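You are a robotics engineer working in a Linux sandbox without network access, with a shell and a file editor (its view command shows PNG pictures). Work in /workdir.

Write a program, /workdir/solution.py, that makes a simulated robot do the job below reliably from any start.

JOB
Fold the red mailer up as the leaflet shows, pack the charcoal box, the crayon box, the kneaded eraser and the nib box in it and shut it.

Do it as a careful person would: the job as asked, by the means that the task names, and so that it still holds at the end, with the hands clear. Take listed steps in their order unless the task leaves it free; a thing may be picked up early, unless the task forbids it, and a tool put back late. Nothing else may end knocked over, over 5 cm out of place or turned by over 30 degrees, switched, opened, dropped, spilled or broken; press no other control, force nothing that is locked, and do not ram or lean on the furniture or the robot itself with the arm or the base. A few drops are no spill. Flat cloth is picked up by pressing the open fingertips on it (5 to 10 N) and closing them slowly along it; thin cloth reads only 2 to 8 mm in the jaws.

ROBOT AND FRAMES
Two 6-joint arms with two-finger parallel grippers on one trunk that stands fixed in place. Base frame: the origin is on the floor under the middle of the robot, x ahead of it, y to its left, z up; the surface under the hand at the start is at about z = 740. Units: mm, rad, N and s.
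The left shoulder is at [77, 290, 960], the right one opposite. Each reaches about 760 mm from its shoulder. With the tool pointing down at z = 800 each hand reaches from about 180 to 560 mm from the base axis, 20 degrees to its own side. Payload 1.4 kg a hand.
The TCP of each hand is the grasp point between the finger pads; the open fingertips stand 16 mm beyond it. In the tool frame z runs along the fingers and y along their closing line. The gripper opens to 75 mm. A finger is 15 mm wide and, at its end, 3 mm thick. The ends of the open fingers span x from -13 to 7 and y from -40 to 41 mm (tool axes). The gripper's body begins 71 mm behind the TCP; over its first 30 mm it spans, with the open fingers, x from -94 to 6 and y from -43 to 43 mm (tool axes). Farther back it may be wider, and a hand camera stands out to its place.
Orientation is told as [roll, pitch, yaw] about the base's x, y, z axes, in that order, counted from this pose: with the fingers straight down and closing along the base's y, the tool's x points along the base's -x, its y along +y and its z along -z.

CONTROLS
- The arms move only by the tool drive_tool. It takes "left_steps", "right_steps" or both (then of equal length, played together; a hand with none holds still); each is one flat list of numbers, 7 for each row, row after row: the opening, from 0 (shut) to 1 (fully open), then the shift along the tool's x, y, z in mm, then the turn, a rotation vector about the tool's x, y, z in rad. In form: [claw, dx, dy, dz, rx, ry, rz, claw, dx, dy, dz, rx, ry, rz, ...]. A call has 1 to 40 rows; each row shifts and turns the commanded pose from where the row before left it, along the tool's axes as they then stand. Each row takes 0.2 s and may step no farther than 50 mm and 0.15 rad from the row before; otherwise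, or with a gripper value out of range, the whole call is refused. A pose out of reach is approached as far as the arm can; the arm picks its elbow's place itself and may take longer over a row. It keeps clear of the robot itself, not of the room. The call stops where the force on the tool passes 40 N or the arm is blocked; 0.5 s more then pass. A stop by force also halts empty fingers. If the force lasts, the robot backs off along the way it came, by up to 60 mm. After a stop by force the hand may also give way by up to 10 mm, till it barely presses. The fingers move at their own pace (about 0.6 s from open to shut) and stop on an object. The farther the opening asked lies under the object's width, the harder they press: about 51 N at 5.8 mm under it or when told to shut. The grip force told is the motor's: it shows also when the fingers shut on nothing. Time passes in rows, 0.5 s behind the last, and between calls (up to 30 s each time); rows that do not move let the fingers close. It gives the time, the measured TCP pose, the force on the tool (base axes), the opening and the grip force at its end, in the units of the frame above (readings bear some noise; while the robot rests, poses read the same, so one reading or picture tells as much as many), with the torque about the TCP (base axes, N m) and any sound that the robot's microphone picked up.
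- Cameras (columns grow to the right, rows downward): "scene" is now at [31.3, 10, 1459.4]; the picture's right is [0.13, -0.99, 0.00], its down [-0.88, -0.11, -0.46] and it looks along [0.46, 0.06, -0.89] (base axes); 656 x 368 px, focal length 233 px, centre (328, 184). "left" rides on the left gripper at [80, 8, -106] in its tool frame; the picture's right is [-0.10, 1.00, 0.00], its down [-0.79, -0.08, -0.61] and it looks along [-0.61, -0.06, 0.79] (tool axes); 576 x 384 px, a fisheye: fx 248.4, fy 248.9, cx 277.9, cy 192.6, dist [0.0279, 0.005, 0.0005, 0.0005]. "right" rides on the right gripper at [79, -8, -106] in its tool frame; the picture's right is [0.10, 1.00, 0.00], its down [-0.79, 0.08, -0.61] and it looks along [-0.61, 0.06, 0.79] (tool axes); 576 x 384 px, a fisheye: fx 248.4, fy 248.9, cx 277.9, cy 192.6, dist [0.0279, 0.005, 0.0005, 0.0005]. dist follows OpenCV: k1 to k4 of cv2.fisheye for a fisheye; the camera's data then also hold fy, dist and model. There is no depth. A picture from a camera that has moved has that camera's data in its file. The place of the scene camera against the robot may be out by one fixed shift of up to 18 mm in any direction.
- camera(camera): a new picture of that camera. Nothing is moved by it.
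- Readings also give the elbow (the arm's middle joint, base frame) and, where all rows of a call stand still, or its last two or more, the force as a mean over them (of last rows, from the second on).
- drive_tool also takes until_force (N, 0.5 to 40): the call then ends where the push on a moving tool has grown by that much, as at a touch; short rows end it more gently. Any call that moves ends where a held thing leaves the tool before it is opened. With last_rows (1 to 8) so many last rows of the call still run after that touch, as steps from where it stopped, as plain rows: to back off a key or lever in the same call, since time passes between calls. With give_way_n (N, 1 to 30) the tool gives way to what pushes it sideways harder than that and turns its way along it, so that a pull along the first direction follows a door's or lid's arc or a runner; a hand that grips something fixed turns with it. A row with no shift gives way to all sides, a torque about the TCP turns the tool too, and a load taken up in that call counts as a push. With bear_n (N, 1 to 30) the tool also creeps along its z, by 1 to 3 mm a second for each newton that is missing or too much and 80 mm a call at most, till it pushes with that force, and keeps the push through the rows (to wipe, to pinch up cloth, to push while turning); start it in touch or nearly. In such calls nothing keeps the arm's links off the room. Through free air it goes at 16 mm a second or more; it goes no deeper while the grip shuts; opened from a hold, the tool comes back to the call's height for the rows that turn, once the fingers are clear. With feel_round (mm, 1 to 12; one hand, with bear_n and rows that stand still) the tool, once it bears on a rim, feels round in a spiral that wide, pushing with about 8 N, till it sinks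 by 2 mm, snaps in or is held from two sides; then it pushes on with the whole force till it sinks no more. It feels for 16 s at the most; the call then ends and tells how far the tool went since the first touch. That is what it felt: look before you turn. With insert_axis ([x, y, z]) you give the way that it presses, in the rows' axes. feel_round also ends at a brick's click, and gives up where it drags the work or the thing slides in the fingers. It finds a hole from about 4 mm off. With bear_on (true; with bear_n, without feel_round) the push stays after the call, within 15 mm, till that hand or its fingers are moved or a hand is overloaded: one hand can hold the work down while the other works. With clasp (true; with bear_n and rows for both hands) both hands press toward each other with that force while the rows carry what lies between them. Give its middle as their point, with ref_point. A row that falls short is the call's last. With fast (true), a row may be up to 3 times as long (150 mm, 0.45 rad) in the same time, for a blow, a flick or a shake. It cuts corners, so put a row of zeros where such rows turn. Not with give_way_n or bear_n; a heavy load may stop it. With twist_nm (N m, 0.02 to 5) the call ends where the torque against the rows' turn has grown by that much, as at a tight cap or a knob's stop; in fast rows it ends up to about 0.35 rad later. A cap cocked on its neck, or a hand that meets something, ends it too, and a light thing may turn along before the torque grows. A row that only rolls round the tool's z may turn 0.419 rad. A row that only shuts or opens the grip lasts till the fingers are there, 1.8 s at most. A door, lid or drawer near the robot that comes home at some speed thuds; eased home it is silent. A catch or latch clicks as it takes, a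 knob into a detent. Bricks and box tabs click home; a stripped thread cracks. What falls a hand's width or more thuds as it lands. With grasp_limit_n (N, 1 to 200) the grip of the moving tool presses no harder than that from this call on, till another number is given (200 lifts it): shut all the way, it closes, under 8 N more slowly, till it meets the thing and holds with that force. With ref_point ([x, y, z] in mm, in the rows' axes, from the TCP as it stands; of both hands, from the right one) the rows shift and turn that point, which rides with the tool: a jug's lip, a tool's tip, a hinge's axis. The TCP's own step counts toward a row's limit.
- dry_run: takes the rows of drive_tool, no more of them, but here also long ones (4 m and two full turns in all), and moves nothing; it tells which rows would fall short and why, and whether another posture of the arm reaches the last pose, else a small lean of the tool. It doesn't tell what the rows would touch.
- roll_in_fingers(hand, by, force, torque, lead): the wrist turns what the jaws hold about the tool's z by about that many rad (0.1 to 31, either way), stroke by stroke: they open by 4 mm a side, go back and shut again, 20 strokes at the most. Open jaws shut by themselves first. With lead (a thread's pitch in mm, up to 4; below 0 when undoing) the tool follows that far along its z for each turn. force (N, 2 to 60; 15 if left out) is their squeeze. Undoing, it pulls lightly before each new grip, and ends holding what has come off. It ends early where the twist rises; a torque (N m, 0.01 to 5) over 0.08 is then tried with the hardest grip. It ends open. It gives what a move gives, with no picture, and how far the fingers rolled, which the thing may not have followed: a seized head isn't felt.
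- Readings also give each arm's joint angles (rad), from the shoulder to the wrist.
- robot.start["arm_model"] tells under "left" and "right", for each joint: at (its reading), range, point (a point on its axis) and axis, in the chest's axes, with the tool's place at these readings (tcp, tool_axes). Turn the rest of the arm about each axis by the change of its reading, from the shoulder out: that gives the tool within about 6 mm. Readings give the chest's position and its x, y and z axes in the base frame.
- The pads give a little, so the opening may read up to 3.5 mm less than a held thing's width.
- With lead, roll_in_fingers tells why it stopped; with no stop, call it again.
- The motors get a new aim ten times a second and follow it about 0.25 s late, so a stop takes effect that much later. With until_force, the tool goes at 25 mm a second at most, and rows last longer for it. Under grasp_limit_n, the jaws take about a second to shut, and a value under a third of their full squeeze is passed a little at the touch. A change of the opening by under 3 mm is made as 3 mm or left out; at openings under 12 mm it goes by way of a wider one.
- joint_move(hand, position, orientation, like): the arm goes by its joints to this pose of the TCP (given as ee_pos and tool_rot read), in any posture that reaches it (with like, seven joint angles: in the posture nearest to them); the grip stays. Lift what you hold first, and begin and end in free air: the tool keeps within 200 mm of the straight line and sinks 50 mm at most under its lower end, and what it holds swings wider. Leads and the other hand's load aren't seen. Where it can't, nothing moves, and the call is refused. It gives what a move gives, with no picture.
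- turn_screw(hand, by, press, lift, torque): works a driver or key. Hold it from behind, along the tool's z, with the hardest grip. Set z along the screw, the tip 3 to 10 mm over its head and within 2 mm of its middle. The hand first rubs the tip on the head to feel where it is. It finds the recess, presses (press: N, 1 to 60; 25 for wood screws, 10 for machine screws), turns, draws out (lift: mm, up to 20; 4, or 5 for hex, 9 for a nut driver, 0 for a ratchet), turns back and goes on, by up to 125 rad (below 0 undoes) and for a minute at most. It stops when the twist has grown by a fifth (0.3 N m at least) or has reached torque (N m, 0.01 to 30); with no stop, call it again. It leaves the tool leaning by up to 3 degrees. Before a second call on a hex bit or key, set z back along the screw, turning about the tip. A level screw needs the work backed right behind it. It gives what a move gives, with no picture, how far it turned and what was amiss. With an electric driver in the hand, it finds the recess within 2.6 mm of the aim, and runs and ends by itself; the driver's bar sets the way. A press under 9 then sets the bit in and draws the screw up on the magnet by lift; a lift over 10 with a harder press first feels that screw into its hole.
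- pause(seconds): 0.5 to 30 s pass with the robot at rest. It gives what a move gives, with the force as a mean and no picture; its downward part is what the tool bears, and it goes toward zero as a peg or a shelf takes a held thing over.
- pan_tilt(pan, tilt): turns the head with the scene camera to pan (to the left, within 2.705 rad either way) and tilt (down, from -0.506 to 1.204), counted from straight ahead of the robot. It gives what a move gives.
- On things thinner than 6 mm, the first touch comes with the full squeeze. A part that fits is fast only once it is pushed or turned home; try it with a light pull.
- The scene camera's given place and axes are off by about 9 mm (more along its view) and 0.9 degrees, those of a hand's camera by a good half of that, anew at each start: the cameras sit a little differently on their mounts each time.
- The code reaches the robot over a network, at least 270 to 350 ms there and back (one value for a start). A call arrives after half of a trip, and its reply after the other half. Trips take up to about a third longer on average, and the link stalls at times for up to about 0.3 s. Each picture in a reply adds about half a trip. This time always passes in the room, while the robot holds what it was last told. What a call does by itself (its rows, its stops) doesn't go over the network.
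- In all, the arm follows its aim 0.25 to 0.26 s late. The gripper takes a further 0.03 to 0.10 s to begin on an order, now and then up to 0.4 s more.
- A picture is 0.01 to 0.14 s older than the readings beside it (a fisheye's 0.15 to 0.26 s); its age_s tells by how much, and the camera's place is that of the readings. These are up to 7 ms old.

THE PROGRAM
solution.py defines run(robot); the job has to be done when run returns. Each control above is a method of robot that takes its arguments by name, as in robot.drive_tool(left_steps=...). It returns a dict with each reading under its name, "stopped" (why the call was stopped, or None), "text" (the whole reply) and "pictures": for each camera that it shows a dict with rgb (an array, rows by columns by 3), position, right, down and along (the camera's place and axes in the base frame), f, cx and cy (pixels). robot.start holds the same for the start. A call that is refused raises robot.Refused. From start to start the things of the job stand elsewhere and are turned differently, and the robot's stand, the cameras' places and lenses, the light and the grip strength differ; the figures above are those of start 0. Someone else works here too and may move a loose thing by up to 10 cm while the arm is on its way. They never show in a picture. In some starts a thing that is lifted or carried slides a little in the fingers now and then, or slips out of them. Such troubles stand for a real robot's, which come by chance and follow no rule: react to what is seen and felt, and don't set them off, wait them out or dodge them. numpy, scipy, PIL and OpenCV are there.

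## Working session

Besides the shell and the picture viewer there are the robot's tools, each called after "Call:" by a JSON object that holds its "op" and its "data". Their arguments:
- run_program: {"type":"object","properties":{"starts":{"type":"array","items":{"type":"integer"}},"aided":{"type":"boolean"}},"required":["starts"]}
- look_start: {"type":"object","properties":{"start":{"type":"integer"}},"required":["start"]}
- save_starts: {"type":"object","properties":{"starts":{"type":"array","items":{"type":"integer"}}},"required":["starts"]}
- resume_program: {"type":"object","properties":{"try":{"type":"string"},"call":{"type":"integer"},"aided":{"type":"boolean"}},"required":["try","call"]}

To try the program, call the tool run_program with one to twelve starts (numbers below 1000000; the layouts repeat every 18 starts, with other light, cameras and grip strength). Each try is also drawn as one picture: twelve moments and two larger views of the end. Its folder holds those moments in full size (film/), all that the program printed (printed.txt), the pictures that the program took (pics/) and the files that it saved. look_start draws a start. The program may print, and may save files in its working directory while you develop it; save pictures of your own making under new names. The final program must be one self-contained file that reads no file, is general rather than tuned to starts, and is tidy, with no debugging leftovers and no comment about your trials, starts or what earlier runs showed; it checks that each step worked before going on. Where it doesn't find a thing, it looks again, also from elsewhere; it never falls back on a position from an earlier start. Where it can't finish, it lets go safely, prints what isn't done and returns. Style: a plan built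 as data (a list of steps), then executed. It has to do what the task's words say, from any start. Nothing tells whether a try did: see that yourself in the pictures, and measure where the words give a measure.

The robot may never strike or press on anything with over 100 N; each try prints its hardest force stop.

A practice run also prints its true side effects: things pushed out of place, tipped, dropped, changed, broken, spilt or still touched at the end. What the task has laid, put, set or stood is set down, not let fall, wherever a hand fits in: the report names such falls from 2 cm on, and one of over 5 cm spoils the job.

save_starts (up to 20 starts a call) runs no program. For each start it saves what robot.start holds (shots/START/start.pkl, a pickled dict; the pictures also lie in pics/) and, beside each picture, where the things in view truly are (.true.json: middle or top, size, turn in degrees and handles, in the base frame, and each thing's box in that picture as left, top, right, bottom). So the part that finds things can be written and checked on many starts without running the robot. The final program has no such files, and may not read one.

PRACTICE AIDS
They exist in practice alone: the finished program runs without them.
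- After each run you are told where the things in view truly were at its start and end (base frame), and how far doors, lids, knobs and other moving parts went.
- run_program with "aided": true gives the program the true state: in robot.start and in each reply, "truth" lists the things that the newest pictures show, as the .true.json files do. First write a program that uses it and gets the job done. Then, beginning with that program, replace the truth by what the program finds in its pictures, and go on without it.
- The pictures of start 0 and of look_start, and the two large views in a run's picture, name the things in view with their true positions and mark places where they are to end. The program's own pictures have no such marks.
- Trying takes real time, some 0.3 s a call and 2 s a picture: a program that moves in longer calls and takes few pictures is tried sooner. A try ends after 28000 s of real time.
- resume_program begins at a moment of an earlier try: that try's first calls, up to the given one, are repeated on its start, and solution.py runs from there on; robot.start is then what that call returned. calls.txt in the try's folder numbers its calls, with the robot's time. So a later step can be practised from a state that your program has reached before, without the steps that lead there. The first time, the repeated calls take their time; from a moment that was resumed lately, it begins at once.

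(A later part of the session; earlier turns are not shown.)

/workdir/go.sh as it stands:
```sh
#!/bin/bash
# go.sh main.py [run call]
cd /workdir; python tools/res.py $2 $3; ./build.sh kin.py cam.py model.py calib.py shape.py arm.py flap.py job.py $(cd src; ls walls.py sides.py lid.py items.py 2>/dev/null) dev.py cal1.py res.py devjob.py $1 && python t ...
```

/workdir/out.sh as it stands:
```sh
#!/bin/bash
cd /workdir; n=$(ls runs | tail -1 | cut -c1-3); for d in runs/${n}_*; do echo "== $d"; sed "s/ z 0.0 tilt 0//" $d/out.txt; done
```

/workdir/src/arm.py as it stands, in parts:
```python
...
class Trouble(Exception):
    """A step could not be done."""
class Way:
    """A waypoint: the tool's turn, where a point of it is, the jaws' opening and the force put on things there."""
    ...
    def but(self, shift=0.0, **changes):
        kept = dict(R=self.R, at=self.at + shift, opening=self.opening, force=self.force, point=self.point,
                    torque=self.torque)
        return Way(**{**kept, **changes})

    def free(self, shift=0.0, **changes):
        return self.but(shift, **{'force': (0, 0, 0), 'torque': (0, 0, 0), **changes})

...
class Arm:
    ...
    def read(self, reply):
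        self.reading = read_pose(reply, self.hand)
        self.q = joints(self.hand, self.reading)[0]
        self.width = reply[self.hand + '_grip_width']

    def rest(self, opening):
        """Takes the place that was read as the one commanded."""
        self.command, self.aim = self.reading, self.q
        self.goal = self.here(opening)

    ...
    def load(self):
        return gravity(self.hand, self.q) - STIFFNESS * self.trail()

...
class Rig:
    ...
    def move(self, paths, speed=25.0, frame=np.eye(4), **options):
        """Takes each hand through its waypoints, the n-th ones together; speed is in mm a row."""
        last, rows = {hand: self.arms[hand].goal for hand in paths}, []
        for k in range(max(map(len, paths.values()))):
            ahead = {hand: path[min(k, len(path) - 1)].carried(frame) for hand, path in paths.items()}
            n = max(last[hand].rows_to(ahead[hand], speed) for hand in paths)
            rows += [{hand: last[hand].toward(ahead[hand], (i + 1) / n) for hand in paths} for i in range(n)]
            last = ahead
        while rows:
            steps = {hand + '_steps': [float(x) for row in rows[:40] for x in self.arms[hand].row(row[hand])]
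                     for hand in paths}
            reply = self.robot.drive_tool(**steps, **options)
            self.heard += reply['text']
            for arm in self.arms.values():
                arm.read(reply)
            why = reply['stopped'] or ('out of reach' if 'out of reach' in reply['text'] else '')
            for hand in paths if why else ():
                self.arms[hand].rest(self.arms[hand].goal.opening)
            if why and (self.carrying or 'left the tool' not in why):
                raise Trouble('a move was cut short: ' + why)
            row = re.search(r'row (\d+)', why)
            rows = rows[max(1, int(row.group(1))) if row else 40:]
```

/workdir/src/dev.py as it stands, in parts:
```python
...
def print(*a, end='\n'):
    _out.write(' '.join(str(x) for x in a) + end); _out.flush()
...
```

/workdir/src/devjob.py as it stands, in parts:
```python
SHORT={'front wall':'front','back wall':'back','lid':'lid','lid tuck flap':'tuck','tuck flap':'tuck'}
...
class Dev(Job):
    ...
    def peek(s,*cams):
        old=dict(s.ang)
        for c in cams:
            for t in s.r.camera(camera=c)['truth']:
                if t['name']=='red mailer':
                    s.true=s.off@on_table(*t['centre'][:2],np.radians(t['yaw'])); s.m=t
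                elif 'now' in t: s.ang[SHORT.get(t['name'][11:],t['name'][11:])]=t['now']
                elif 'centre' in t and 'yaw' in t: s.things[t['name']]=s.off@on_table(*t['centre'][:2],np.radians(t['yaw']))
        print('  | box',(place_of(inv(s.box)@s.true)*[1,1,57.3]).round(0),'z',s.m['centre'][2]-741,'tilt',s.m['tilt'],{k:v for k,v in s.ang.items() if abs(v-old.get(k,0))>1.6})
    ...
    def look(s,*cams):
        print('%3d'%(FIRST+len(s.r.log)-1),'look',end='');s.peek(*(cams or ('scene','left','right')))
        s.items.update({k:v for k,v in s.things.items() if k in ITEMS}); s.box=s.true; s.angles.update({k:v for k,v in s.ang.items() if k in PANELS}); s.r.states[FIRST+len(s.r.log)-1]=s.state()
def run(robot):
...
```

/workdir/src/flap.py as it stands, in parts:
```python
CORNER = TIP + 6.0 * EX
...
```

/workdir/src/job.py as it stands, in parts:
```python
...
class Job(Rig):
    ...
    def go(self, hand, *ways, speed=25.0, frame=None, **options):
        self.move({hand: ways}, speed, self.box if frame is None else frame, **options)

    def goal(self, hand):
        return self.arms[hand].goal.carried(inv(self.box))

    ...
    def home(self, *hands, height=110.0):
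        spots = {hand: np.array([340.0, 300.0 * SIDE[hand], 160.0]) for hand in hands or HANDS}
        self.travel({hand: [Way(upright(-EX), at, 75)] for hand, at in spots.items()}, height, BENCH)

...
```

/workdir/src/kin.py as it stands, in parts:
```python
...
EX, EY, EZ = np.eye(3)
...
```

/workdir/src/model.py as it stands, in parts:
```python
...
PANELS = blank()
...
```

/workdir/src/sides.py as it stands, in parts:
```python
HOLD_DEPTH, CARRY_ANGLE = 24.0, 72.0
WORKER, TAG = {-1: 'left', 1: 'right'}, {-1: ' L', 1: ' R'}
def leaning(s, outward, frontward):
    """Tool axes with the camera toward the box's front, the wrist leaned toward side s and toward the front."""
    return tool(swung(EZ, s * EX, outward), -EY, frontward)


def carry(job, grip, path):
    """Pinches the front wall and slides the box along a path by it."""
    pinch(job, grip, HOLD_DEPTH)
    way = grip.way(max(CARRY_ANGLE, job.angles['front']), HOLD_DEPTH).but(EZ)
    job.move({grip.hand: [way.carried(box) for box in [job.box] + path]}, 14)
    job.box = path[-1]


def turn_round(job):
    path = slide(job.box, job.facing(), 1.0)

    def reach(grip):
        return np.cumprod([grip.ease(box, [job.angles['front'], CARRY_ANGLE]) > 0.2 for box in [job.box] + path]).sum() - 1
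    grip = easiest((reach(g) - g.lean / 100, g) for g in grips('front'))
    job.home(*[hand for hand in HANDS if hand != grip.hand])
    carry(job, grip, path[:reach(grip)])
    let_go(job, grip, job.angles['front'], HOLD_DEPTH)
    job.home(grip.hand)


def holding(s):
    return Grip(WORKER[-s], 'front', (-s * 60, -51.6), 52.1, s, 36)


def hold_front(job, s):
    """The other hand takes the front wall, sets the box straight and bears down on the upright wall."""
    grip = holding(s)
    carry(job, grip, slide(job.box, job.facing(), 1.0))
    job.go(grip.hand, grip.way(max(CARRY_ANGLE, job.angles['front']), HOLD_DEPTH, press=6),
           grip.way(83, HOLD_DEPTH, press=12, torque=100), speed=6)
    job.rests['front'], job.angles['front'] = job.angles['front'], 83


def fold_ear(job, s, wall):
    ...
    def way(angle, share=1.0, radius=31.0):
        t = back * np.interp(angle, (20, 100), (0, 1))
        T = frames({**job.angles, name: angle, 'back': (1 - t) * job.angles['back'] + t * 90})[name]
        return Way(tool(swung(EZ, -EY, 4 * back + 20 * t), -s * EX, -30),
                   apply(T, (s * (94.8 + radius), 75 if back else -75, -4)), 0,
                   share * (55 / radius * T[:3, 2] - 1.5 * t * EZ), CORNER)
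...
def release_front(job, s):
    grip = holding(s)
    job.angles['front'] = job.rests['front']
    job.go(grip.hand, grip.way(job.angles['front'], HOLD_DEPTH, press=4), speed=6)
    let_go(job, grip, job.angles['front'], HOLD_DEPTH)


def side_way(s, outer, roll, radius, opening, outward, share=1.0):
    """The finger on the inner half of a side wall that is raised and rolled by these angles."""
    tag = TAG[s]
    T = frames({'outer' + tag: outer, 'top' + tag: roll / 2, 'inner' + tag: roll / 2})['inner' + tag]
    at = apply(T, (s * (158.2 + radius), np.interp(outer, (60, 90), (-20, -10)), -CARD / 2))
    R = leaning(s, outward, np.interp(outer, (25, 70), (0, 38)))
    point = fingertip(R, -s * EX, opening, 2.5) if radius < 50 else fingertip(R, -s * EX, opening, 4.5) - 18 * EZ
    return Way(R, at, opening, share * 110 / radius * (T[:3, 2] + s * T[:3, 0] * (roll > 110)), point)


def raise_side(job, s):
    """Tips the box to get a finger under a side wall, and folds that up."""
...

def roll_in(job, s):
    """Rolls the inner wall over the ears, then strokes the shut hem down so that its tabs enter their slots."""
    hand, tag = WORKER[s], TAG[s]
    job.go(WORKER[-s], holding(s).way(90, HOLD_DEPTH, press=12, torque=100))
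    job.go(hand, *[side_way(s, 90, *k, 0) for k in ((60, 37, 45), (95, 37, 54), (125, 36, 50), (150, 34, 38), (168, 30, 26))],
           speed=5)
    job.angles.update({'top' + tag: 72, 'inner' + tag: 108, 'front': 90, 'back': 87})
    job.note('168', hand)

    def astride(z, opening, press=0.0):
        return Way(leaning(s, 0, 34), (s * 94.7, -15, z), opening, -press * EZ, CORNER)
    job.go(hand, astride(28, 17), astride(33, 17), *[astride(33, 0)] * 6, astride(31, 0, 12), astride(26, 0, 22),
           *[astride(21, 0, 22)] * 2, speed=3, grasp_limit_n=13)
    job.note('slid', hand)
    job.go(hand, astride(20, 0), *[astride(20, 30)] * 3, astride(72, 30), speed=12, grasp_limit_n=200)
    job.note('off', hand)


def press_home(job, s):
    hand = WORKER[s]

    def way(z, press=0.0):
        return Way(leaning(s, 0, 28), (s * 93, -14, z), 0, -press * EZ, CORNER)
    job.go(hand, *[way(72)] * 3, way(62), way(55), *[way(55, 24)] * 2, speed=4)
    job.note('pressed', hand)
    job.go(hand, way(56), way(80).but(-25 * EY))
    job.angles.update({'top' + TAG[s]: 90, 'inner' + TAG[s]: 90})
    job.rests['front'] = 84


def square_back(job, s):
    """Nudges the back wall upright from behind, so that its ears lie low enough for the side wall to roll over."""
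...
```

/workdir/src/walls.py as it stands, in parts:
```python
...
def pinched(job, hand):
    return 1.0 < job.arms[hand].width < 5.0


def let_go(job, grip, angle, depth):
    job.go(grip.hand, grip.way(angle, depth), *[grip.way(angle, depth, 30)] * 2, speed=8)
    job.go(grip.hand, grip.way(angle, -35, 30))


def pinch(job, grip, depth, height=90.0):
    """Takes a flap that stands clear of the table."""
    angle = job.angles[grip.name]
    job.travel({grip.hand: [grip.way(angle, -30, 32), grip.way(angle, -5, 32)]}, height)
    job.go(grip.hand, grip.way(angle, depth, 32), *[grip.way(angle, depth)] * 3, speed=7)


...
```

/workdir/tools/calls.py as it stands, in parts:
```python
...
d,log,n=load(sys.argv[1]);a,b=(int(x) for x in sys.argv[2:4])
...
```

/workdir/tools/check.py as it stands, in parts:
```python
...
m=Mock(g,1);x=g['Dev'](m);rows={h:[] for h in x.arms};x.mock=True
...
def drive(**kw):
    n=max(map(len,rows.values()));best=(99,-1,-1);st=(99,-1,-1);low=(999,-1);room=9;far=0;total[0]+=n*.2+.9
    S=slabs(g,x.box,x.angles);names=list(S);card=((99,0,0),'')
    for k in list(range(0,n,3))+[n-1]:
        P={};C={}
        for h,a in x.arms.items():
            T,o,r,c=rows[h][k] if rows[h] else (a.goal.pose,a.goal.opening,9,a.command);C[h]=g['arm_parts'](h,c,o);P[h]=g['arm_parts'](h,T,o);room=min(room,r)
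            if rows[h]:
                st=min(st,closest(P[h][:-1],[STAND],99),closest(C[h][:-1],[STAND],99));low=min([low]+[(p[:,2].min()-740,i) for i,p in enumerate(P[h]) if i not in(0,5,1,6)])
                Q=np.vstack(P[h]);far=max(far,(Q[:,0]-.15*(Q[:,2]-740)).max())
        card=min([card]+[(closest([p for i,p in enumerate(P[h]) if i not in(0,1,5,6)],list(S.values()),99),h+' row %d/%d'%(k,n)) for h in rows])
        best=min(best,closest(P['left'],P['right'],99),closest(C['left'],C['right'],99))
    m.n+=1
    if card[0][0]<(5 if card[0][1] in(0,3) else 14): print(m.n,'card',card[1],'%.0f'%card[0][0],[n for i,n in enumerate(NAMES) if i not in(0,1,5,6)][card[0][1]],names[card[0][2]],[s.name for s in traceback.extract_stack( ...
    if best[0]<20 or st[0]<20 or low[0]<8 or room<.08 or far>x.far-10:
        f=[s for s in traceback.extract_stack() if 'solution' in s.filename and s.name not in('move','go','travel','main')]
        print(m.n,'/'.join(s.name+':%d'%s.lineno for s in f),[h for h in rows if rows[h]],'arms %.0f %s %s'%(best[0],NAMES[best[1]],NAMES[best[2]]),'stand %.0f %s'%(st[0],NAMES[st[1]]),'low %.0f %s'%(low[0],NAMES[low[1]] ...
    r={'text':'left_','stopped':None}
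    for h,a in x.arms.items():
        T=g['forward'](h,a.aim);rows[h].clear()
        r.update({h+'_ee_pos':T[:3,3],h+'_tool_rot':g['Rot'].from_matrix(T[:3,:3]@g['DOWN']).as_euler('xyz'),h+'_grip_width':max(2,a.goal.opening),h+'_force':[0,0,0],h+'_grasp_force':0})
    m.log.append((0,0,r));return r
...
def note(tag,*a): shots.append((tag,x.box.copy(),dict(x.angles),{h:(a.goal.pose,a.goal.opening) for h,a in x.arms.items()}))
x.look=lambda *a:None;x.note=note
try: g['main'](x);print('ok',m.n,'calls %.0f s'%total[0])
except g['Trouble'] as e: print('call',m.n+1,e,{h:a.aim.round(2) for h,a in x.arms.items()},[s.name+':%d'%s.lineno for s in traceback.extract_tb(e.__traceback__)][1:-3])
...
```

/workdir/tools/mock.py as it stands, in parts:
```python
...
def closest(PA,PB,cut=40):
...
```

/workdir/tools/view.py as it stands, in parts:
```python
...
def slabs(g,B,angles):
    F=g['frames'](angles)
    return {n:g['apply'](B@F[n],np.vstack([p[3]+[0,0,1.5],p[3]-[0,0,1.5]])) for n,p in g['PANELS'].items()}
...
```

```bash
cd /workdir && ls runs/049_start1/pics/*.png | head -14; python tools/mont.py 49 3 0.7 6:12; cat tools/calls.py | head -20; python - <<'E'
import pickle
L,_=pickle.load(open('/workdir/runs/049_start1/log.pkl','rb'))
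for i in range(16,31):
    n,k,r=L[i]
    if n=='camera': print(i+98,k,[(t['name'][11:],t['now']) for t in r['truth'] if 'now' in t and 'front' in t['name']],[t['centre'] for t in r['truth'] if t['name']=='red mailer'])
    else: print(i+98,n,list(k),r['left_ee_pos'],r['left_grip_width'],r['right_ee_pos'],r['right_grip_width'])
E
```

```text
runs/049_start1/pics/133_right.png
runs/049_start1/pics/138_left.png
runs/049_start1/pics/140_scene.png
runs/049_start1/pics/143_right.png
runs/049_start1/pics/146_right.png
runs/049_start1/pics/149_right.png
runs/049_start1/pics/151_right.png
runs/049_start1/pics/158_scene.png
runs/049_start1/pics/159_left.png
runs/049_start1/pics/160_right.png
runs/049_start1/pics/165_right.png
runs/049_start1/pics/166_scene.png
runs/049_start1/pics/169_left.png
runs/049_start1/pics/171_left.png
6
import sys;sys.path.insert(0,'/workdir/tools')
from common import *
d,log,n=load(sys.argv[1]);a,b=(int(x) for x in sys.argv[2:4])
for i,(name,kw,r) in enumerate(log):
    if name=='drive_tool' and a<=i<=b: print(i,{k[:5]:(len(v)//7 if 'steps' in k else v) for k,v in kw.items()},r['time_s'],*[(r[h+'_force'],r[h+'_grip_width'],r[h+'_grasp_force']) for h in('left','right') if h+'_steps' in kw])
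114 {'camera': 'right'} [('left front ear', 0.0), ('front wall', 82.6), ('right front ear', 86.0)] [[445.0, -6.0, 741.0]]
115 drive_tool ['right_steps'] [385.9, 61.3, 784.5] 2.6 [331.1, -307.2, 916.2] 75.1
116 drive_tool ['left_steps'] [363.5, 57.2, 777.2] 2.6 [331.1, -307.2, 916.2] 75.1
117 drive_tool ['left_steps'] [364.1, 56.6, 778.6] 29.6 [331.1, -307.2, 916.2] 75.1
118 drive_tool ['left_steps'] [331.0, 55.2, 827.5] 29.6 [331.1, -307.1, 916.2] 75.1
119 drive_tool ['left_steps'] [339.0, 295.4, 914.3] 75.1 [331.1, -307.1, 916.2] 75.1
120 {'camera': 'scene'} [('left front ear', 0.0), ('right front ear', 85.9)] [[443.0, -6.0, 741.0]]
121 {'camera': 'left'} [('left front ear', 0.0), ('right front ear', 85.9)] [[443.0, -6.0, 741.0]]
122 {'camera': 'right'} [('left front ear', 0.0), ('right front ear', 85.9)] [[443.0, -6.0, 741.0]]
123 drive_tool ['right_steps'] [339.0, 295.4, 914.3] 75.1 [382.0, -78.4, 807.3] 32.6
124 drive_tool ['right_steps'] [339.0, 295.4, 914.4] 75.1 [386.9, -79.8, 778.7] 0.0
125 drive_tool ['right_steps'] [339.0, 295.4, 914.4] 75.1 [387.5, -80.4, 777.8] 0.0
126 drive_tool ['right_steps'] [339.0, 295.4, 914.4] 75.1 [367.6, -98.9, 755.0] 0.0
127 {'camera': 'right'} [('right front ear', 67.1), ('front wall', 41.6), ('left front ear', 0.0)] [[421.0, -16.0, 741.0]]
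128 {'camera': 'scene'} [('right front ear', 66.8), ('front wall', 41.9), ('left front ear', 0.0)] [[421.0, -16.0, 742.0]]
```

View /workdir/pics/t.png

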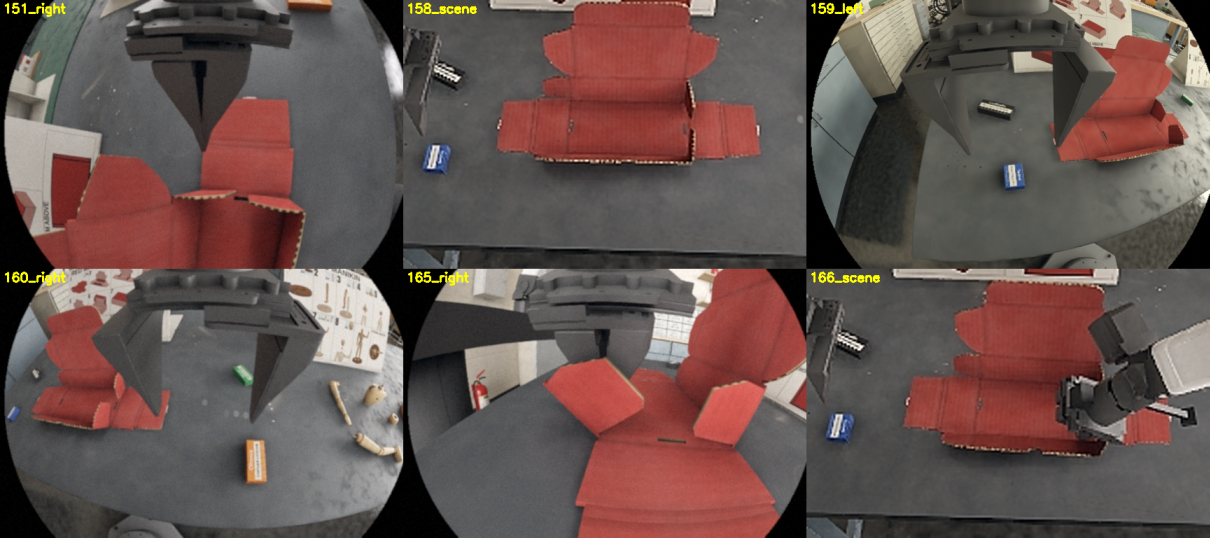

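```bash
cd /workdir && python - <<'E'
p='src/devjob.py';s=open(p).read()
s=s.replace("        old=dict(s.ang)\n","        old=dict(s.ang);s.fresh=set()\n")
s=s.replace("s.ang[SHORT.get(t['name'][11:],t['name'][11:])]=t['now']","n=SHORT.get(t['name'][11:],t['name'][11:]);s.ang[n]=t['now'];s.fresh.add(n)")
s=s.replace("for k,v in s.ang.items() if k in PANELS}","for k,v in s.ang.items() if k in PANELS and k in s.fresh}")
open(p,'w').write(s)
p='src/sides.py';s=open(p).read()
s=s.replace("""    pinch(job, grip, HOLD_DEPTH)
""","""    pinch(job, grip, HOLD_DEPTH)
    if not pinched(job, grip.hand):
        raise Trouble('the front wall was missed')
""")
open(p,'w').write(s)
E
cat > src/m5.py <<'E'
def main(job):
    job.look()
    hold_front(job,-1);job.look('right','scene')
    for w in ('front','back'): fold_ear(job,-1,w);job.look('left')
    square_back(job,-1);job.look()
    raise_side(job,-1);job.look();roll_in(job,-1);press_home(job,-1);job.home('left');job.look()
    release_front(job,-1);job.home('right');job.look()
    hold_front(job,1);job.look('left','scene')
    raise_side(job,1);job.look();roll_in(job,1);press_home(job,1);job.home('right');job.look()
E
./go.sh m5.py 49 119 | tail -1
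```

```text
ok 43 calls 157 s
```

Call:
{"op": "resume_program", "data": {"try": "049_start1", "call": 119, "aided": true}}

```text
start 1: the program ran to its end; ended at 499 s after 85 calls; force stops 0; side effects: kit box front is still touched; picture: runs/050_start1/film.png
truly, at the start (base frame, mm): red mailer middle [377.0, 3.0, 741.0], turned -87.0 degrees; charcoal box middle [542.0, 316.0, 748.0], turned -117.0 degrees; red mailer inside top [381.0, 3.0, 743.0], turned -87.0 degrees; crayon box middle [357.0, -305.0, 748.0], turned -44.0 degrees; kneaded eraser middle [378.0, 283.0, 748.0], turned 107.0 degrees; nib box middle [585.0, -254.0, 748.0], turned 97.0 degrees; red mailer right front ear middle [306.0, -118.0, 741.0], turned to -0.0 degrees (shut 90.0, open 0.0); red mailer left front ear middle [295.0, 117.0, 741.0], turned to -0.0 degrees (shut 90.0, open 0.0); red mailer left wall top middle [370.0, 158.0, 741.0], turned to -0.0 degrees (shut 90.0, open 0.0); red mailer left inner wall middle [368.0, 187.0, 741.0], turned to 0.0 degrees (shut 90.0, open 0.0); red mailer left outer wall middle [371.0, 128.0, 741.0], turned to -0.0 degrees (shut 90.0, open 0.0); red mailer right outer wall middle [383.0, -122.0, 741.0], turned to -0.0 degrees (shut 90.0, open 0.0); red mailer right wall top middle [384.0, -152.0, 741.0], turned to -0.0 degrees (shut 90.0, open 0.0); red mailer right inner wall middle [386.0, -180.0, 741.0], turned to 0.0 degrees (shut 90.0, open 0.0); red mailer front wall middle [299.0, -1.0, 741.0], turned to 0.0 degrees (shut 90.0, open 0.0); red mailer left back ear middle [448.0, 124.0, 741.0], turned to 0.0 degrees (shut 90.0, open 0.0)
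truly, at the end (base frame, mm): red mailer middle [446.0, 0.0, 741.0], turned -89.0 degrees; charcoal box middle [542.0, 316.0, 748.0], turned -117.0 degrees; red mailer inside top [450.0, 0.0, 743.0], turned -89.0 degrees; crayon box middle [347.0, -384.0, 748.0], turned 0.0 degrees; kneaded eraser middle [375.0, 294.0, 748.0], turned 179.0 degrees; nib box middle [546.0, -372.0, 748.0], turned 30.0 degrees; red mailer left wall top middle [444.0, 95.0, 794.0], turned to 94.5 degrees (shut 90.0, open 0.0); red mailer left inner wall middle [445.0, 91.0, 768.0], turned to 84.7 degrees (shut 90.0, open 0.0); red mailer left outer wall middle [444.0, 99.0, 768.0], turned to 89.5 degrees (shut 90.0, open 0.0); red mailer front wall middle [394.0, -1.0, 768.0], turned to 89.4 degrees (shut 90.0, open 0.0); red mailer back wall middle [498.0, 1.0, 768.0], turned to 88.6 degrees (shut 90.0, open 0.0); red mailer left lid wing middle [500.0, 107.0, 845.0], turned to 1.2 degrees (shut 90.0, open 0.0); red mailer lid middle [502.0, 1.0, 844.0], turned to -2.0 degrees (shut 90.0, open 0.0); red mailer right front ear middle [418.0, -99.0, 767.0], turned to 80.0 degrees (shut 90.0, open 0.0); red mailer tuck flap middle [500.0, 1.0, 917.0], turned to 14.1 degrees (shut 90.0, open 0.0); red mailer right back ear middle [478.0, -98.0, 767.0], turned to 80.8 degrees (shut 90.0, open 0.0)
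truly, parts that move: red mailer right front ear turns from 90 (shut) to 0 (open) degrees: -0 at the start, -0 to 149.8 on the way, 80 at the end; red mailer left front ear turns from 90 (shut) to 0 (open) degrees: -0 at the start, -0 to 150.3 on the way, 89.4 at the end; red mailer left wall top turns from 90 (shut) to 0 (open) degrees: -0 at the start, -0.1 to 94.9 on the way, 94.5 at the end; red mailer left inner wall turns from 90 (shut) to 0 (open) degrees: 0 at the start, 0 to 106.9 on the way, 84.7 at the end; red mailer left outer wall turns from 90 (shut) to 0 (open) degrees: -0 at the start, -0 to 90.5 on the way, 89.5 at the end; red mailer right outer wall turns from 90 (shut) to 0 (open) degrees: -0 at the start, -0 to 25.6 on the way, 22.9 at the end; red mailer right wall top turns from 90 (shut) to 0 (open) degrees: -0 at the start, -0.1 to 10.2 on the way, 0.1 at the end; red mailer right inner wall turns from 90 (shut) to 0 (open) degrees: 0 at the start, -0.2 to 9.2 on the way, 0.3 at the end
```

```bash
cd /workdir && ./out.sh
```

```text
== runs/050_start1
119 look  | box [-0. -2. -0.] {}
126 look  | box [-0.  4. -0.] z 1.0 tilt 0 {}
130 ear l [-72.  -38.6  25.2] goal [-72.4 -33.4  27.8] F [ 1.1 -0.9 -0.6] w 0.0  | box [ 0.  0. -0.] {'front ear L': 150.3}
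132 look  | box [ 0.  0. -0.] {'front ear L': 86.3}
135 ear l [-72.   34.7  17.8] goal [-68.7  34.4  24.9] F [ 0.5  0.7 -0.3] w 0.0  | box [ 0. -1.  1.] {'back ear L': 147.6}
137 look  | box [ 0. -1.  1.] {'back ear L': 84.6}
140 square l [-112.7   46.3   95.8] goal [-113.   40.   95.] F [-0.3 -1.1 -0.2] w 0.0  | box [ 0.  0. -0.] z 2.0 tilt 1 {'lid': 3.6, 'wing L': 8.1}
143 look  | box [ 0.  0. -0.] {'wing L': 1.2}
150 up l [-83.9 -13.5  92.2] goal [-86.7 -10.7  95.3] F [ 0.6 -0.6  0.6] w 10.0  | box [ 8.  1. -2.] {'back ear L': 90.0, 'front ear L': 90.0, 'top L': 7.7, 'inner L': 6.4, 'outer L': 90.5}
151 look  | box [ 8.  1. -2.] {}
156 168 l [-79.1 -18.1  18. ] goal [-83.5 -10.   26.2] F [-4.2 -0.3 -1.8] w 26.3  | box [ 0.  0. -0.] {'top L': 84.5, 'inner L': 81.3, 'front': 89.0, 'outer L': 88.7}
TEXT ['stopped in row 5 (left hand): the held thing left the tool; the commanded pose is now the measured onetime_s: 409.8']
159 slid l [-98.3 -21.8  20.1] goal [-94.7 -15.   21. ] F [  0.2   1.4 -24.2] w 8.9  | box [-4. -0.  1.] z 1.0 tilt 0 {'top L': 73.7, 'inner L': 106.5}
161 off l [-97.9 -15.5  72.3] goal [-94.7 -15.   72. ] F [-0.1 -0.7  1.4] w 30.0  | box [-4. -0.  1.] z 1.0 tilt 0 {'inner L': 104.5}
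TEXT ['heard: click']
163 pressed l [-92.8 -14.2  54.4] goal [-93. -14.  55.] F [ -0.1  -0.3 -24. ] w 0.0  | box [-3. -0.  1.] z 1.0 tilt 0 {'top L': 94.9, 'inner L': 84.5}
166 look  | box [-3. -0.  1.] z 1.0 tilt 0 {'lid': 0.0, 'back': 88.4}
173 look  | box [-20.  21.  -0.] {}
180 look  | box [-0. -2.  1.] z 5.0 tilt 5 {}
186 up r [ 60.7   6.3 142.7] goal [ 86.7 -10.7  95.3] F [ -1.1   5.9 -15.9] w 10.0  | box [-6.  3.  1.] z 5.0 tilt 5 {}
187 look  | box [-6.  3.  1.] z 5.0 tilt 5 {}
192 168 r [83.5 -3.2 44.7] goal [ 83.5 -10.   26.2] F [  1.3   4.2 -13.7] w 25.9  | box [ 0.  0. -0.] z 1.0 tilt 0 {'outer R': 24.6}
194 slid r [ 73.5 -22.1  23.1] goal [ 94.7 -15.   21. ] F [  2.    1.7 -23.5] w 0.0  | box [ 0.  0. -0.] z 1.0 tilt 0 {'front ear R': 80.1}
196 off r [ 75.6   7.1 116.4] goal [ 94.7 -15.   72. ] F [  1.1   2.9 -11.3] w 30.0  | box [ 0.  0. -0.] z 1.0 tilt 0 {}
198 pressed r [ 85.5 -36.8  38.5] goal [ 93. -14.  55.] F [  2.4  -0.5 -20.9] w 0.0  | box [ 0.  0. -0.] {}
201 look  | box [ 0.  0. -0.] {'lid': -2.0}
```

```bash
cd /workdir && ls runs/050_start1/pics/*.png | cut -d/ -f4 | cat -n | tr '\n' ' ' | tr -s ' \t' ' '; python tools/mont.py 50 3 0.7 22:34; python - <<'E'
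import pickle
L,_=pickle.load(open('/workdir/runs/050_start1/log.pkl','rb'))
for i in range(50,70):
    n,k,r=L[i]
    if n=='camera': print(i+119,k,[(t['name'][11:],t['now']) for t in r['truth'] if 'now' in t and 'front' in t['name']],[t['centre'] for t in r['truth'] if t['name']=='red mailer'])
    else: print(i+119,n,list(k),r['left_ee_pos'],r['left_grip_width'],r['right_ee_pos'],r['right_grip_width'])
E
```

```text
 1 159_scene.png 2 160_left.png 3 161_right.png 4 166_right.png 5 167_scene.png 6 170_left.png 7 172_left.png 8 176_left.png 9 178_left.png 10 182_scene.png 11 183_left.png 12 185_scene.png 13 186_left.png 14 187_right.png 15 192_left.png 16 193_scene.png 17 194_left.png 18 195_right.png 19 198_left.png 20 201_left.png 21 203_left.png 22 206_left.png 23 209_scene.png 24 210_left.png 25 211_right.png 26 216_scene.png 27 217_left.png 28 218_right.png 29 223_left.png 30 224_scene.png 31 229_right.png 32 230_scene.png 33 231_left.png 34 232_right.png 35 235_right.png 36 237_right.png 37 239_right.png 38 241_right.png 39 245_scene.png 40 246_left.png 41 247_right.png 12
169 {'camera': 'right'} [('right front ear', 85.9), ('front wall', 88.9)] [[449.0, -11.0, 742.0]]
170 drive_tool ['right_steps'] [337.9, 296.6, 916.1] 75.1 [403.4, -70.4, 800.4] 2.6
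171 drive_tool ['right_steps'] [337.9, 296.6, 916.1] 75.1 [411.2, -64.2, 813.4] 29.6
172 drive_tool ['right_steps'] [337.9, 296.5, 916.1] 75.1 [404.9, -67.3, 874.8] 29.6
173 drive_tool ['right_steps'] [337.9, 296.5, 916.1] 75.1 [343.6, -300.2, 920.6] 75.1
174 {'camera': 'scene'} [('right front ear', 85.8)] [[470.0, 9.0, 741.0]]
175 {'camera': 'left'} [('right front ear', 85.8)] [[470.0, 9.0, 741.0]]
176 {'camera': 'right'} [('right front ear', 85.8)] [[470.0, 9.0, 741.0]]
177 drive_tool ['left_steps'] [410.4, 73.9, 815.8] 31.8 [343.7, -300.1, 920.6] 75.1
178 drive_tool ['left_steps'] [414.9, 75.0, 787.7] 2.6 [343.7, -300.1, 920.6] 75.1
179 drive_tool ['left_steps'] [387.9, 57.3, 788.9] 2.6 [343.7, -300.1, 920.6] 75.1
180 drive_tool ['left_steps'] [384.8, 59.9, 785.3] 2.6 [343.7, -300.1, 920.6] 75.1
181 {'camera': 'left'} [('front wall', 88.5), ('right front ear', 85.8)] [[443.0, -6.0, 746.0]]
182 {'camera': 'scene'} [('front wall', 88.5), ('right front ear', 85.8)] [[443.0, -6.0, 746.0]]
183 drive_tool ['right_steps'] [384.4, 60.0, 785.2] 2.6 [458.0, -224.6, 786.4] 0.0
184 drive_tool ['right_steps', 'left_steps'] [388.7, 70.8, 791.7] 2.6 [469.0, -201.7, 783.8] 0.0
185 drive_tool ['right_steps', 'left_steps'] [385.0, 64.3, 784.7] 2.6 [459.6, -188.2, 805.1] 0.0
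186 drive_tool ['right_steps'] [384.9, 64.2, 784.7] 2.6 [445.5, -83.9, 883.4] 10.0
187 {'camera': 'right'} [('front wall', 88.7), ('right front ear', 86.0)] [[446.0, 0.0, 746.0]]
188 {'camera': 'scene'} [('front wall', 88.7), ('right front ear', 86.0)] [[446.0, 0.0, 746.0]]
```

View /workdir/pics/t.png

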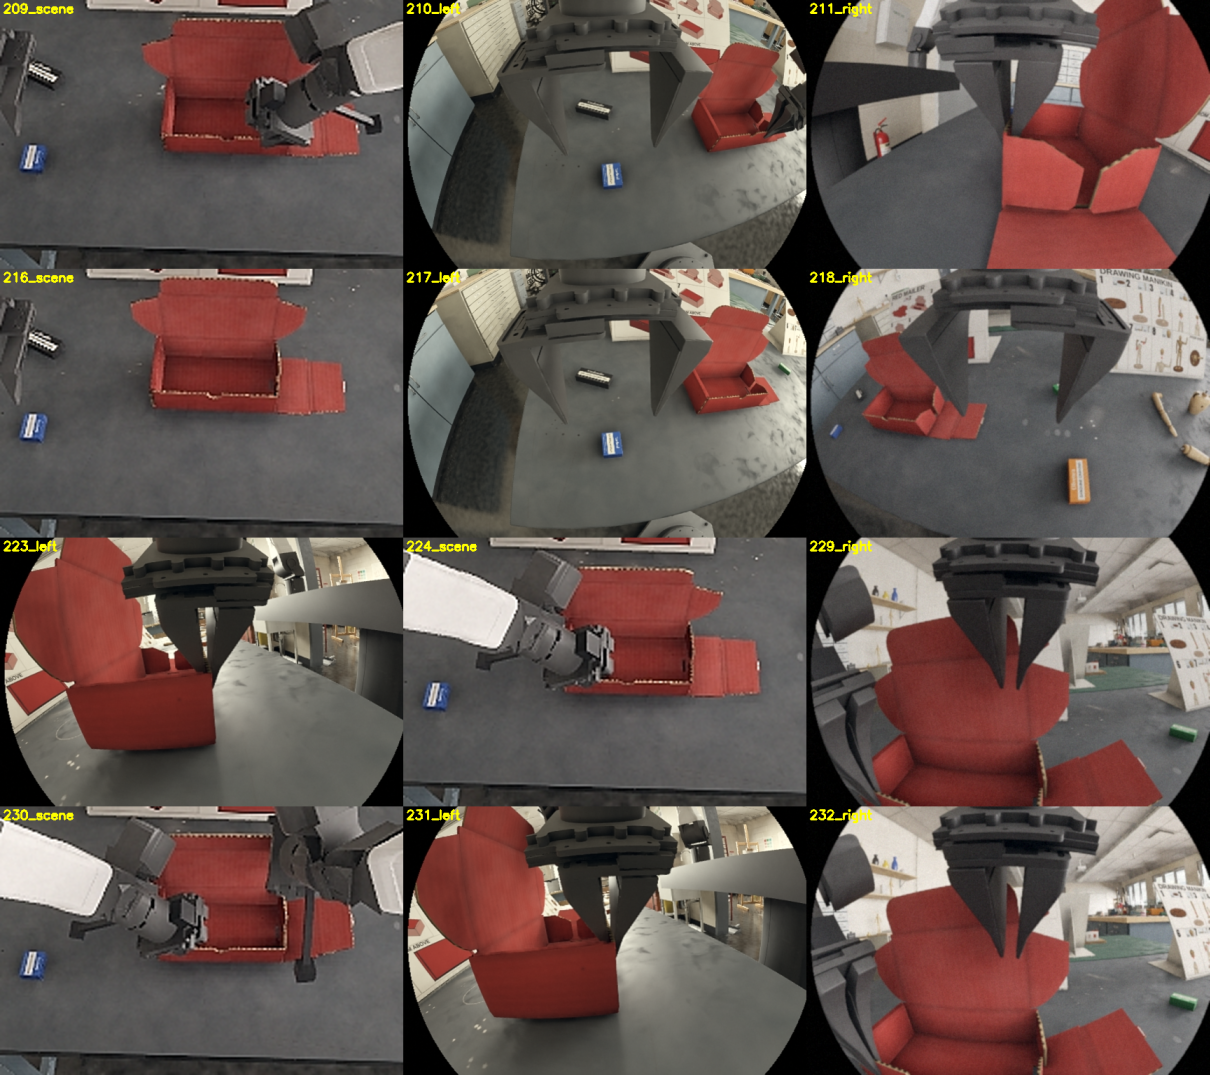

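```bash
cd /workdir && python - <<'E'
p='tools/check.py';s=open(p).read()
s=s.replace("card=((99,0,0),'')\n","card=((99,0,0),'');lid=((99,0,0),'')\n    U={k:v for k,v in slabs(g,x.box,{**x.angles,'back':90,'tuck':max(15,x.angles['tuck'])}).items() if k in('lid','tuck','wing L','wing R')} if x.angles['back']>70 else {}\n")
s=s.replace("        best=min(best,closest(P['left']","        if U: lid=min([lid]+[(closest(P[h],list(U.values()),99),h+' row %d/%d'%(k,n)) for h in rows])\n        best=min(best,closest(P['left']")
s=s.replace("    if best[0]<20 or","    if lid[0][0]<22: print(m.n,'LID',lid[1],'%.0f'%lid[0][0],NAMES[lid[0][1]],list(U)[lid[0][2]],[s.name for s in traceback.extract_stack() if 'solution' in s.filename][1])\n    if best[0]<20 or")
s=s.replace("S=slabs(g,x.box,x.angles);","S={k:v for k,v in slabs(g,x.box,x.angles).items() if x.angles['back']<=70 or k not in('lid','tuck','wing L','wing R')};")
open(p,'w').write(s)
E
./go.sh m5.py 49 119
```

```text
8 LID left row 7/8 15 cam tuck fold_ear
9 LID left row 18/33 0 body wing L fold_ear
10 card left row 0/13 4 f+2 back ear L fold_ear
10 LID left row 0/13 2 body wing L fold_ear
11 LID left row 0/36 21 f-0 wing L square_back
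12 LID left row 9/12 0 f+1 wing L square_back
13 LID left row 0/10 1 f-1 wing L square_back
17 LID left row 17/18 16 f-3 tuck raise_side
18 LID left row 0/2 16 f-3 tuck roll_in
19 card left row 12/18 0 body inner L roll_in
19 LID left row 3/18 12 f-3 tuck roll_in
20 card left row 18/22 0 f-2 top L roll_in
20 LID right row 0/22 19 m5 tuck roll_in
21 card left row 0/16 0 f-2 top L roll_in
21 LID left row 15/16 12 f-3 tuck roll_in
22 LID left row 3/18 2 f-3 tuck press_home
23 LID left row 6/10 6 f-3 tuck press_home
24 LID right row 0/12 19 m5 tuck home
36 LID right row 17/18 16 f+3 tuck raise_side
37 LID right row 0/2 16 f+3 tuck roll_in
38 card right row 12/18 0 body inner R roll_in
38 LID right row 3/18 12 f+3 tuck roll_in
39 card right row 21/22 0 f-2 outer R roll_in
39 LID left row 0/22 19 m5 tuck roll_in
40 card right row 0/16 0 f-2 outer R roll_in
40 LID right row 15/16 12 f+3 tuck roll_in
41 LID right row 3/18 2 f+3 tuck press_home
42 LID right row 6/10 6 f+3 tuck press_home
43 LID left row 0/12 19 m5 tuck home
ok 43 calls 157 s
```

```bash
cd /workdir && python - <<'E'
p='src/arm.py';s=open(p).read()
i=s.index("            for hand in paths if why else ():")
s=s[:i]+'''            idle = {hand: [arm.goal] for hand, arm in self.arms.items() if hand not in paths and arm.goal.force.any()}
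            for arm in self.arms.values() if why else ():
                arm.rest(arm.goal.opening)
            if why and (self.carrying or 'left the tool' not in why):
                raise Trouble('a move was cut short: ' + why)
            if why and idle:
                self.move(idle)
            row = re.search(r'row (\\d+)', why)
            rows = rows[max(1, int(row.group(1))) if row else 40:]
'''
open(p,'w').write(s)
p='src/sides.py';s=open(p).read()
s=s.replace("leaning(s, 0, 34), (s * 94.7, -15, z)","leaning(s, 0, 38), (s * 94.7, -15, z)").replace("leaning(s, 0, 28), (s * 93, -14, z)","leaning(s, 0, 38), (s * 93, -14, z)")
s=s.replace("np.interp(outer, (60, 90), (-20, -10))","np.interp(roll, (60, 120), (-20, -10))")
s=s.replace("""    job.go(grip.hand, grip.way(max(CARRY_ANGLE, job.angles['front']), HOLD_DEPTH, press=6),
           grip.way(83, HOLD_DEPTH, press=12, torque=100), speed=6)
    job.rests['front'], job.angles['front'] = job.angles['front'], 83
""","""    rest = job.angles['front']
    job.go(grip.hand, grip.way(max(CARRY_ANGLE, rest), HOLD_DEPTH, press=6),
           grip.way(max(83, rest), HOLD_DEPTH, press=12, torque=100 * (rest < 80)), speed=6)
    job.rests['front'], job.angles['front'] = rest, max(83, rest)
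""")
s=s.replace("job.rests['front'] = 84","job.rests['front'] = 88")
s=s.replace("""    let_go(job, grip, job.angles['front'], HOLD_DEPTH)


def side_way""","""    let_go(job, grip, job.angles['front'], HOLD_DEPTH)
    job.go(grip.hand, job.goal(grip.hand).but([-s * 90, -20, 20]), speed=40)


def side_way""")
open(p,'w').write(s)
E
cat > src/m5.py <<'E'
def main(job):
    job.look();roll_in(job,-1);press_home(job,-1);job.home('left');job.look()
    release_front(job,-1);job.home('right');job.look()
    hold_front(job,1);job.look('left','scene')
    raise_side(job,1);job.look();roll_in(job,1);press_home(job,1);job.home('right');job.look()
E
./go.sh m5.py 50 151; sed -i "s/^try: g\['main'\](x)/x.far=float(os.environ.get('FAR',x.far))\ntry: g['main'](x)/" tools/check.py; FAR=600 python tools/check.py | tail -22
```

```text
1 LID left row 0/2 16 f-3 tuck roll_in
2 LID left row 0/18 15 f-4 tuck roll_in
3 card left row 21/22 0 f-2 front ear L roll_in
3 LID right row 0/22 18 m5 tuck roll_in
4 card left row 0/16 0 f-2 front ear L roll_in
4 LID right row 0/16 18 m5 tuck roll_in
5 LID left row 3/18 18 f-3 tuck press_home
6 LID right row 0/10 18 m5 tuck press_home
7 LID right row 0/12 18 m5 tuck home
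8 LID right row 0/3 20 m5 tuck release_front
21 LID left row 0/1 19 m5 tuck roll_in
22 card right row 12/18 0 body inner R roll_in
22 LID left row 0/18 19 m5 tuck roll_in
23 card right row 21/22 0 f-2 outer R roll_in
23 LID left row 0/22 19 m5 tuck roll_in
24 card right row 0/16 0 f-2 outer R roll_in
24 LID left row 0/16 19 m5 tuck roll_in
25 LID right row 3/18 18 f+3 tuck press_home
26 LID left row 0/10 19 m5 tuck press_home
27 LID left row 0/12 19 m5 tuck home
ok 27 calls 88 s
2 LID left row 0/18 15 f-4 tuck roll_in
3 card left row 21/22 0 f-2 front ear L roll_in
3 LID right row 0/22 18 m5 tuck roll_in
4 card left row 0/16 0 f-2 front ear L roll_in
4 LID right row 0/16 18 m5 tuck roll_in
5 LID left row 3/18 18 f-3 tuck press_home
6 LID right row 0/10 18 m5 tuck press_home
7 LID right row 0/12 18 m5 tuck home
8 LID right row 0/3 20 m5 tuck release_front
21 LID left row 0/1 20 m5 tuck roll_in
22 card right row 12/18 0 body inner R roll_in
22 LID left row 0/18 20 m5 tuck roll_in
23 card right row 21/22 0 f-2 outer R roll_in
23 LID left row 0/22 20 m5 tuck roll_in
24 card right row 0/16 0 f-2 outer R roll_in
24 LID right row 15/16 19 f+3 tuck roll_in
25 LID right row 3/18 18 f+3 tuck press_home
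25 press_home:880 ['right'] arms 66 f-4 body stand 0 cam low 85 f-2 room 0.68 far -213
26 LID left row 0/10 20 m5 tuck press_home
26 press_home:882 ['right'] arms 66 f-4 body stand 0 cam low 85 f-2 room 0.69 far -213
27 LID left row 0/12 20 m5 tuck home
ok 27 calls 88 s
```

Call:
{"op": "resume_program", "data": {"try": "050_start1", "call": 151, "aided": true}}

```text
start 1: the program ran to its end; ended at 448 s after 27 calls; force stops 0; side effects: none; picture: runs/051_start1/film.png
truly, at the start (base frame, mm): red mailer middle [377.0, 3.0, 741.0], turned -87.0 degrees; charcoal box middle [542.0, 316.0, 748.0], turned -117.0 degrees; red mailer inside top [381.0, 3.0, 743.0], turned -87.0 degrees; crayon box middle [357.0, -305.0, 748.0], turned -44.0 degrees; kneaded eraser middle [378.0, 283.0, 748.0], turned 107.0 degrees; nib box middle [585.0, -254.0, 748.0], turned 97.0 degrees; red mailer right front ear middle [306.0, -118.0, 741.0], turned to -0.0 degrees (shut 90.0, open 0.0); red mailer left front ear middle [295.0, 117.0, 741.0], turned to -0.0 degrees (shut 90.0, open 0.0); red mailer left wall top middle [370.0, 158.0, 741.0], turned to -0.0 degrees (shut 90.0, open 0.0); red mailer left inner wall middle [368.0, 187.0, 741.0], turned to 0.0 degrees (shut 90.0, open 0.0); red mailer left outer wall middle [371.0, 128.0, 741.0], turned to -0.0 degrees (shut 90.0, open 0.0); red mailer right outer wall middle [383.0, -122.0, 741.0], turned to -0.0 degrees (shut 90.0, open 0.0); red mailer right wall top middle [384.0, -152.0, 741.0], turned to -0.0 degrees (shut 90.0, open 0.0); red mailer right inner wall middle [386.0, -180.0, 741.0], turned to 0.0 degrees (shut 90.0, open 0.0); red mailer front wall middle [299.0, -1.0, 741.0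], turned to 0.0 degrees (shut 90.0, open 0.0); red mailer left back ear middle [448.0, 124.0, 741.0], turned to 0.0 degrees (shut 90.0, open 0.0)
truly, at the end (base frame, mm): red mailer middle [455.0, -2.0, 741.0], turned -86.0 degrees; charcoal box middle [542.0, 316.0, 748.0], turned -117.0 degrees; red mailer inside top [459.0, -2.0, 743.0], turned -86.0 degrees; crayon box middle [347.0, -384.0, 748.0], turned 0.0 degrees; kneaded eraser middle [375.0, 294.0, 748.0], turned 179.0 degrees; nib box middle [546.0, -372.0, 748.0], turned 30.0 degrees; red mailer left front ear middle [399.0, 91.0, 775.0], turned to 86.3 degrees (shut 90.0, open 0.0); red mailer front wall middle [387.0, -6.0, 762.0], turned to 50.0 degrees (shut 90.0, open 0.0); red mailer left inner wall middle [448.0, 106.0, 798.0], turned to 58.4 degrees (shut 90.0, open 0.0); red mailer left outer wall middle [448.0, 114.0, 761.0], turned to 48.3 degrees (shut 90.0, open 0.0); red mailer left wall top middle [447.0, 131.0, 785.0], turned to 50.8 degrees (shut 90.0, open 0.0); red mailer left back ear middle [481.0, 97.0, 769.0], turned to 84.6 degrees (shut 90.0, open 0.0); red mailer back wall middle [510.0, 2.0, 768.0], turned to 83.8 degrees (shut 90.0, open 0.0); red mailer left lid wing middle [511.0, 108.0, 845.0], turned to 1.2 degrees (shut 90.0, open 0.0); red mailer lid middle [518.0, 2.0, 844.0], turned to 0.2 degrees (shut 90.0, open 0.0); red mailer right front ear middle [411.0, -102.0, 775.0], turned to 85.9 degrees (shut 90.0, open 0.0)
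truly, parts that move: red mailer right front ear turns from 90 (shut) to 0 (open) degrees: -0 at the start, -0 to 85.9 on the way, 85.9 at the end; red mailer left front ear turns from 90 (shut) to 0 (open) degrees: -0 at the start, -0 to 150.3 on the way, 86.3 at the end; red mailer left wall top turns from 90 (shut) to 0 (open) degrees: -0 at the start, -0 to 96.8 on the way, 50.8 at the end; red mailer left inner wall turns from 90 (shut) to 0 (open) degrees: 0 at the start, 0 to 98.3 on the way, 58.4 at the end; red mailer left outer wall turns from 90 (shut) to 0 (open) degrees: -0 at the start, -0 to 90.5 on the way, 48.3 at the end; red mailer right outer wall turns from 90 (shut) to 0 (open) degrees: -0 at the start, -0 to 6.6 on the way, 0.6 at the end; red mailer right wall top turns from 90 (shut) to 0 (open) degrees: -0 at the start, -0.1 to -0 on the way, -0 at the end; red mailer right inner wall turns from 90 (shut) to 0 (open) degrees: 0 at the start, 0 to 0 on the way, 0 at the end
```

```bash
cd /workdir && ./out.sh
```

```text
== runs/051_start1
151 look  | box [-0.  1. -0.] {'back ear L': 90.1, 'front ear L': 90.1, 'top L': 9.8, 'inner L': 8.3, 'outer L': 90.5}
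156 168 l [-75.8 -16.1  20. ] goal [-83.5 -10.   26.2] F [-4.6 -0.6 -1.9] w 26.3  | box [ 0.  0. -0.] {'top L': 96.8, 'inner L': 63.4, 'front': 89.1}
158 slid l [-91.9 -23.1  10.9] goal [-94.7 -15.   21. ] F [ -1.4  -1.4 -18.6] w 15.5  | box [-2. -3.  1.] {'top L': 73.4, 'inner L': 98.3}
160 off l [-90.3 -16.7  71.3] goal [-94.7 -15.   72. ] F [-0.5 -0.5  0.8] w 30.3  | box [-2. -3.  1.] {'back ear L': 84.6, 'front ear L': 86.4, 'top L': 52.8, 'inner L': 58.4, 'outer L': 51.2}
162 pressed l [-84.5 -14.5  53.2] goal [-93. -14.  55.] F [ -0.9  -1.1 -22.3] w 0.0  | box [-2. -3.  1.] {'back ear L': 93.6, 'top L': 43.9, 'inner L': 77.1, 'outer L': 55.2}
165 look  | box [-2. -3.  1.] {'lid': 0.3, 'back': 85.9}
173 look  | box [-2.  9.  3.] {'back ear L': 84.6, 'top L': 50.4, 'inner L': 58.3, 'outer L': 51.1}
Traceback (most recent call last):
  File "solution.py", line 1127, in run
    try: main(Dev(robot))
         ~~~~^^^^^^^^^^^^
  File "solution.py", line 1134, in main
    hold_front(job,1);job.look('left','scene')
    ~~~~~~~~~~^^^^^^^
  File "solution.py", line 798, in hold_front
    carry(job, grip, slide(job.box, job.facing(), 1.0))
    ~~~~~^^^^^^^^^^^^^^^^^^^^^^^^^^^^^^^^^^^^^^^^^^^^^^
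  File "solution.py", line 773, in carry
    raise Trouble('the front wall was missed')
<run_path>.Trouble: the front wall was missed
```

```bash
cd /workdir && python - <<'E'
p='src/sides.py';s=open(p).read()
i=s.index('def roll_in');j=s.index('def press_home')
s=s[:i]+'''def roll_in(job, s):
    """Rolls the inner wall over the ears and squeezes it, low down, till its tab drops into the slot."""
    hand, tag = WORKER[s], TAG[s]
    job.go(WORKER[-s], holding(s).way(90, HOLD_DEPTH, press=12, torque=100))
    job.go(hand, *[side_way(s, 90, *k, 0) for k in ((60, 37, 45), (95, 37, 54), (125, 37, 50), (150, 37, 38), (168, 37, 26))],
           speed=5)
    job.angles.update({'top' + tag: 78, 'inner' + tag: 102, 'front': 90, 'back': 87})
    job.note('168', hand)
    astride = Way(leaning(s, 0, 38), (s * 94.7, -12, 12), 0, 2 * EZ, CORNER)
    job.go(hand, *[astride.but(-3 * s * EX, opening=16)] * 2, *[astride] * 7, speed=3, grasp_limit_n=40)
    job.note('shut', hand)
    job.go(hand, *[astride.free(opening=32)] * 3, astride.free([0, -5, 60], opening=32), speed=12, grasp_limit_n=200)
    job.note('off', hand)


'''+s[j:]
s=s.replace("leaning(s, 0, 38), (s * 93, -14, z)","leaning(s, 0, 34), (s * 93, -14, z)").replace("way(80).but(-25 * EY)","way(68), way(72).but(40 * s * EX)")
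open(p,'w').write(s)
E
./go.sh m5.py 50 151 | grep -v 'm5 tuck';FAR=600 python tools/check.py | grep stand
```

```text
1 LID left row 0/2 16 f-3 tuck roll_in
2 LID left row 0/19 15 f-4 tuck roll_in
3 card left row 11/12 0 f-2 front ear L roll_in
4 card left row 0/10 1 f-3 front roll_in
5 LID left row 3/18 11 f-3 tuck press_home
6 LID left row 9/11 14 body tuck press_home
22 card right row 12/19 0 body inner R roll_in
23 card right row 3/13 0 f-2 outer R roll_in
24 card right row 0/10 1 f+3 front roll_in
25 LID right row 3/18 11 f+3 tuck press_home
26 LID right row 9/11 14 body tuck press_home
ok 27 calls 82 s
25 press_home:877 ['right'] arms 66 f-4 body stand 2 cam low 86 f-2 room 0.74 far -205
26 press_home:879 ['right'] arms 66 f-4 body stand 9 cam low 87 f-2 room 0.74 far -205
```

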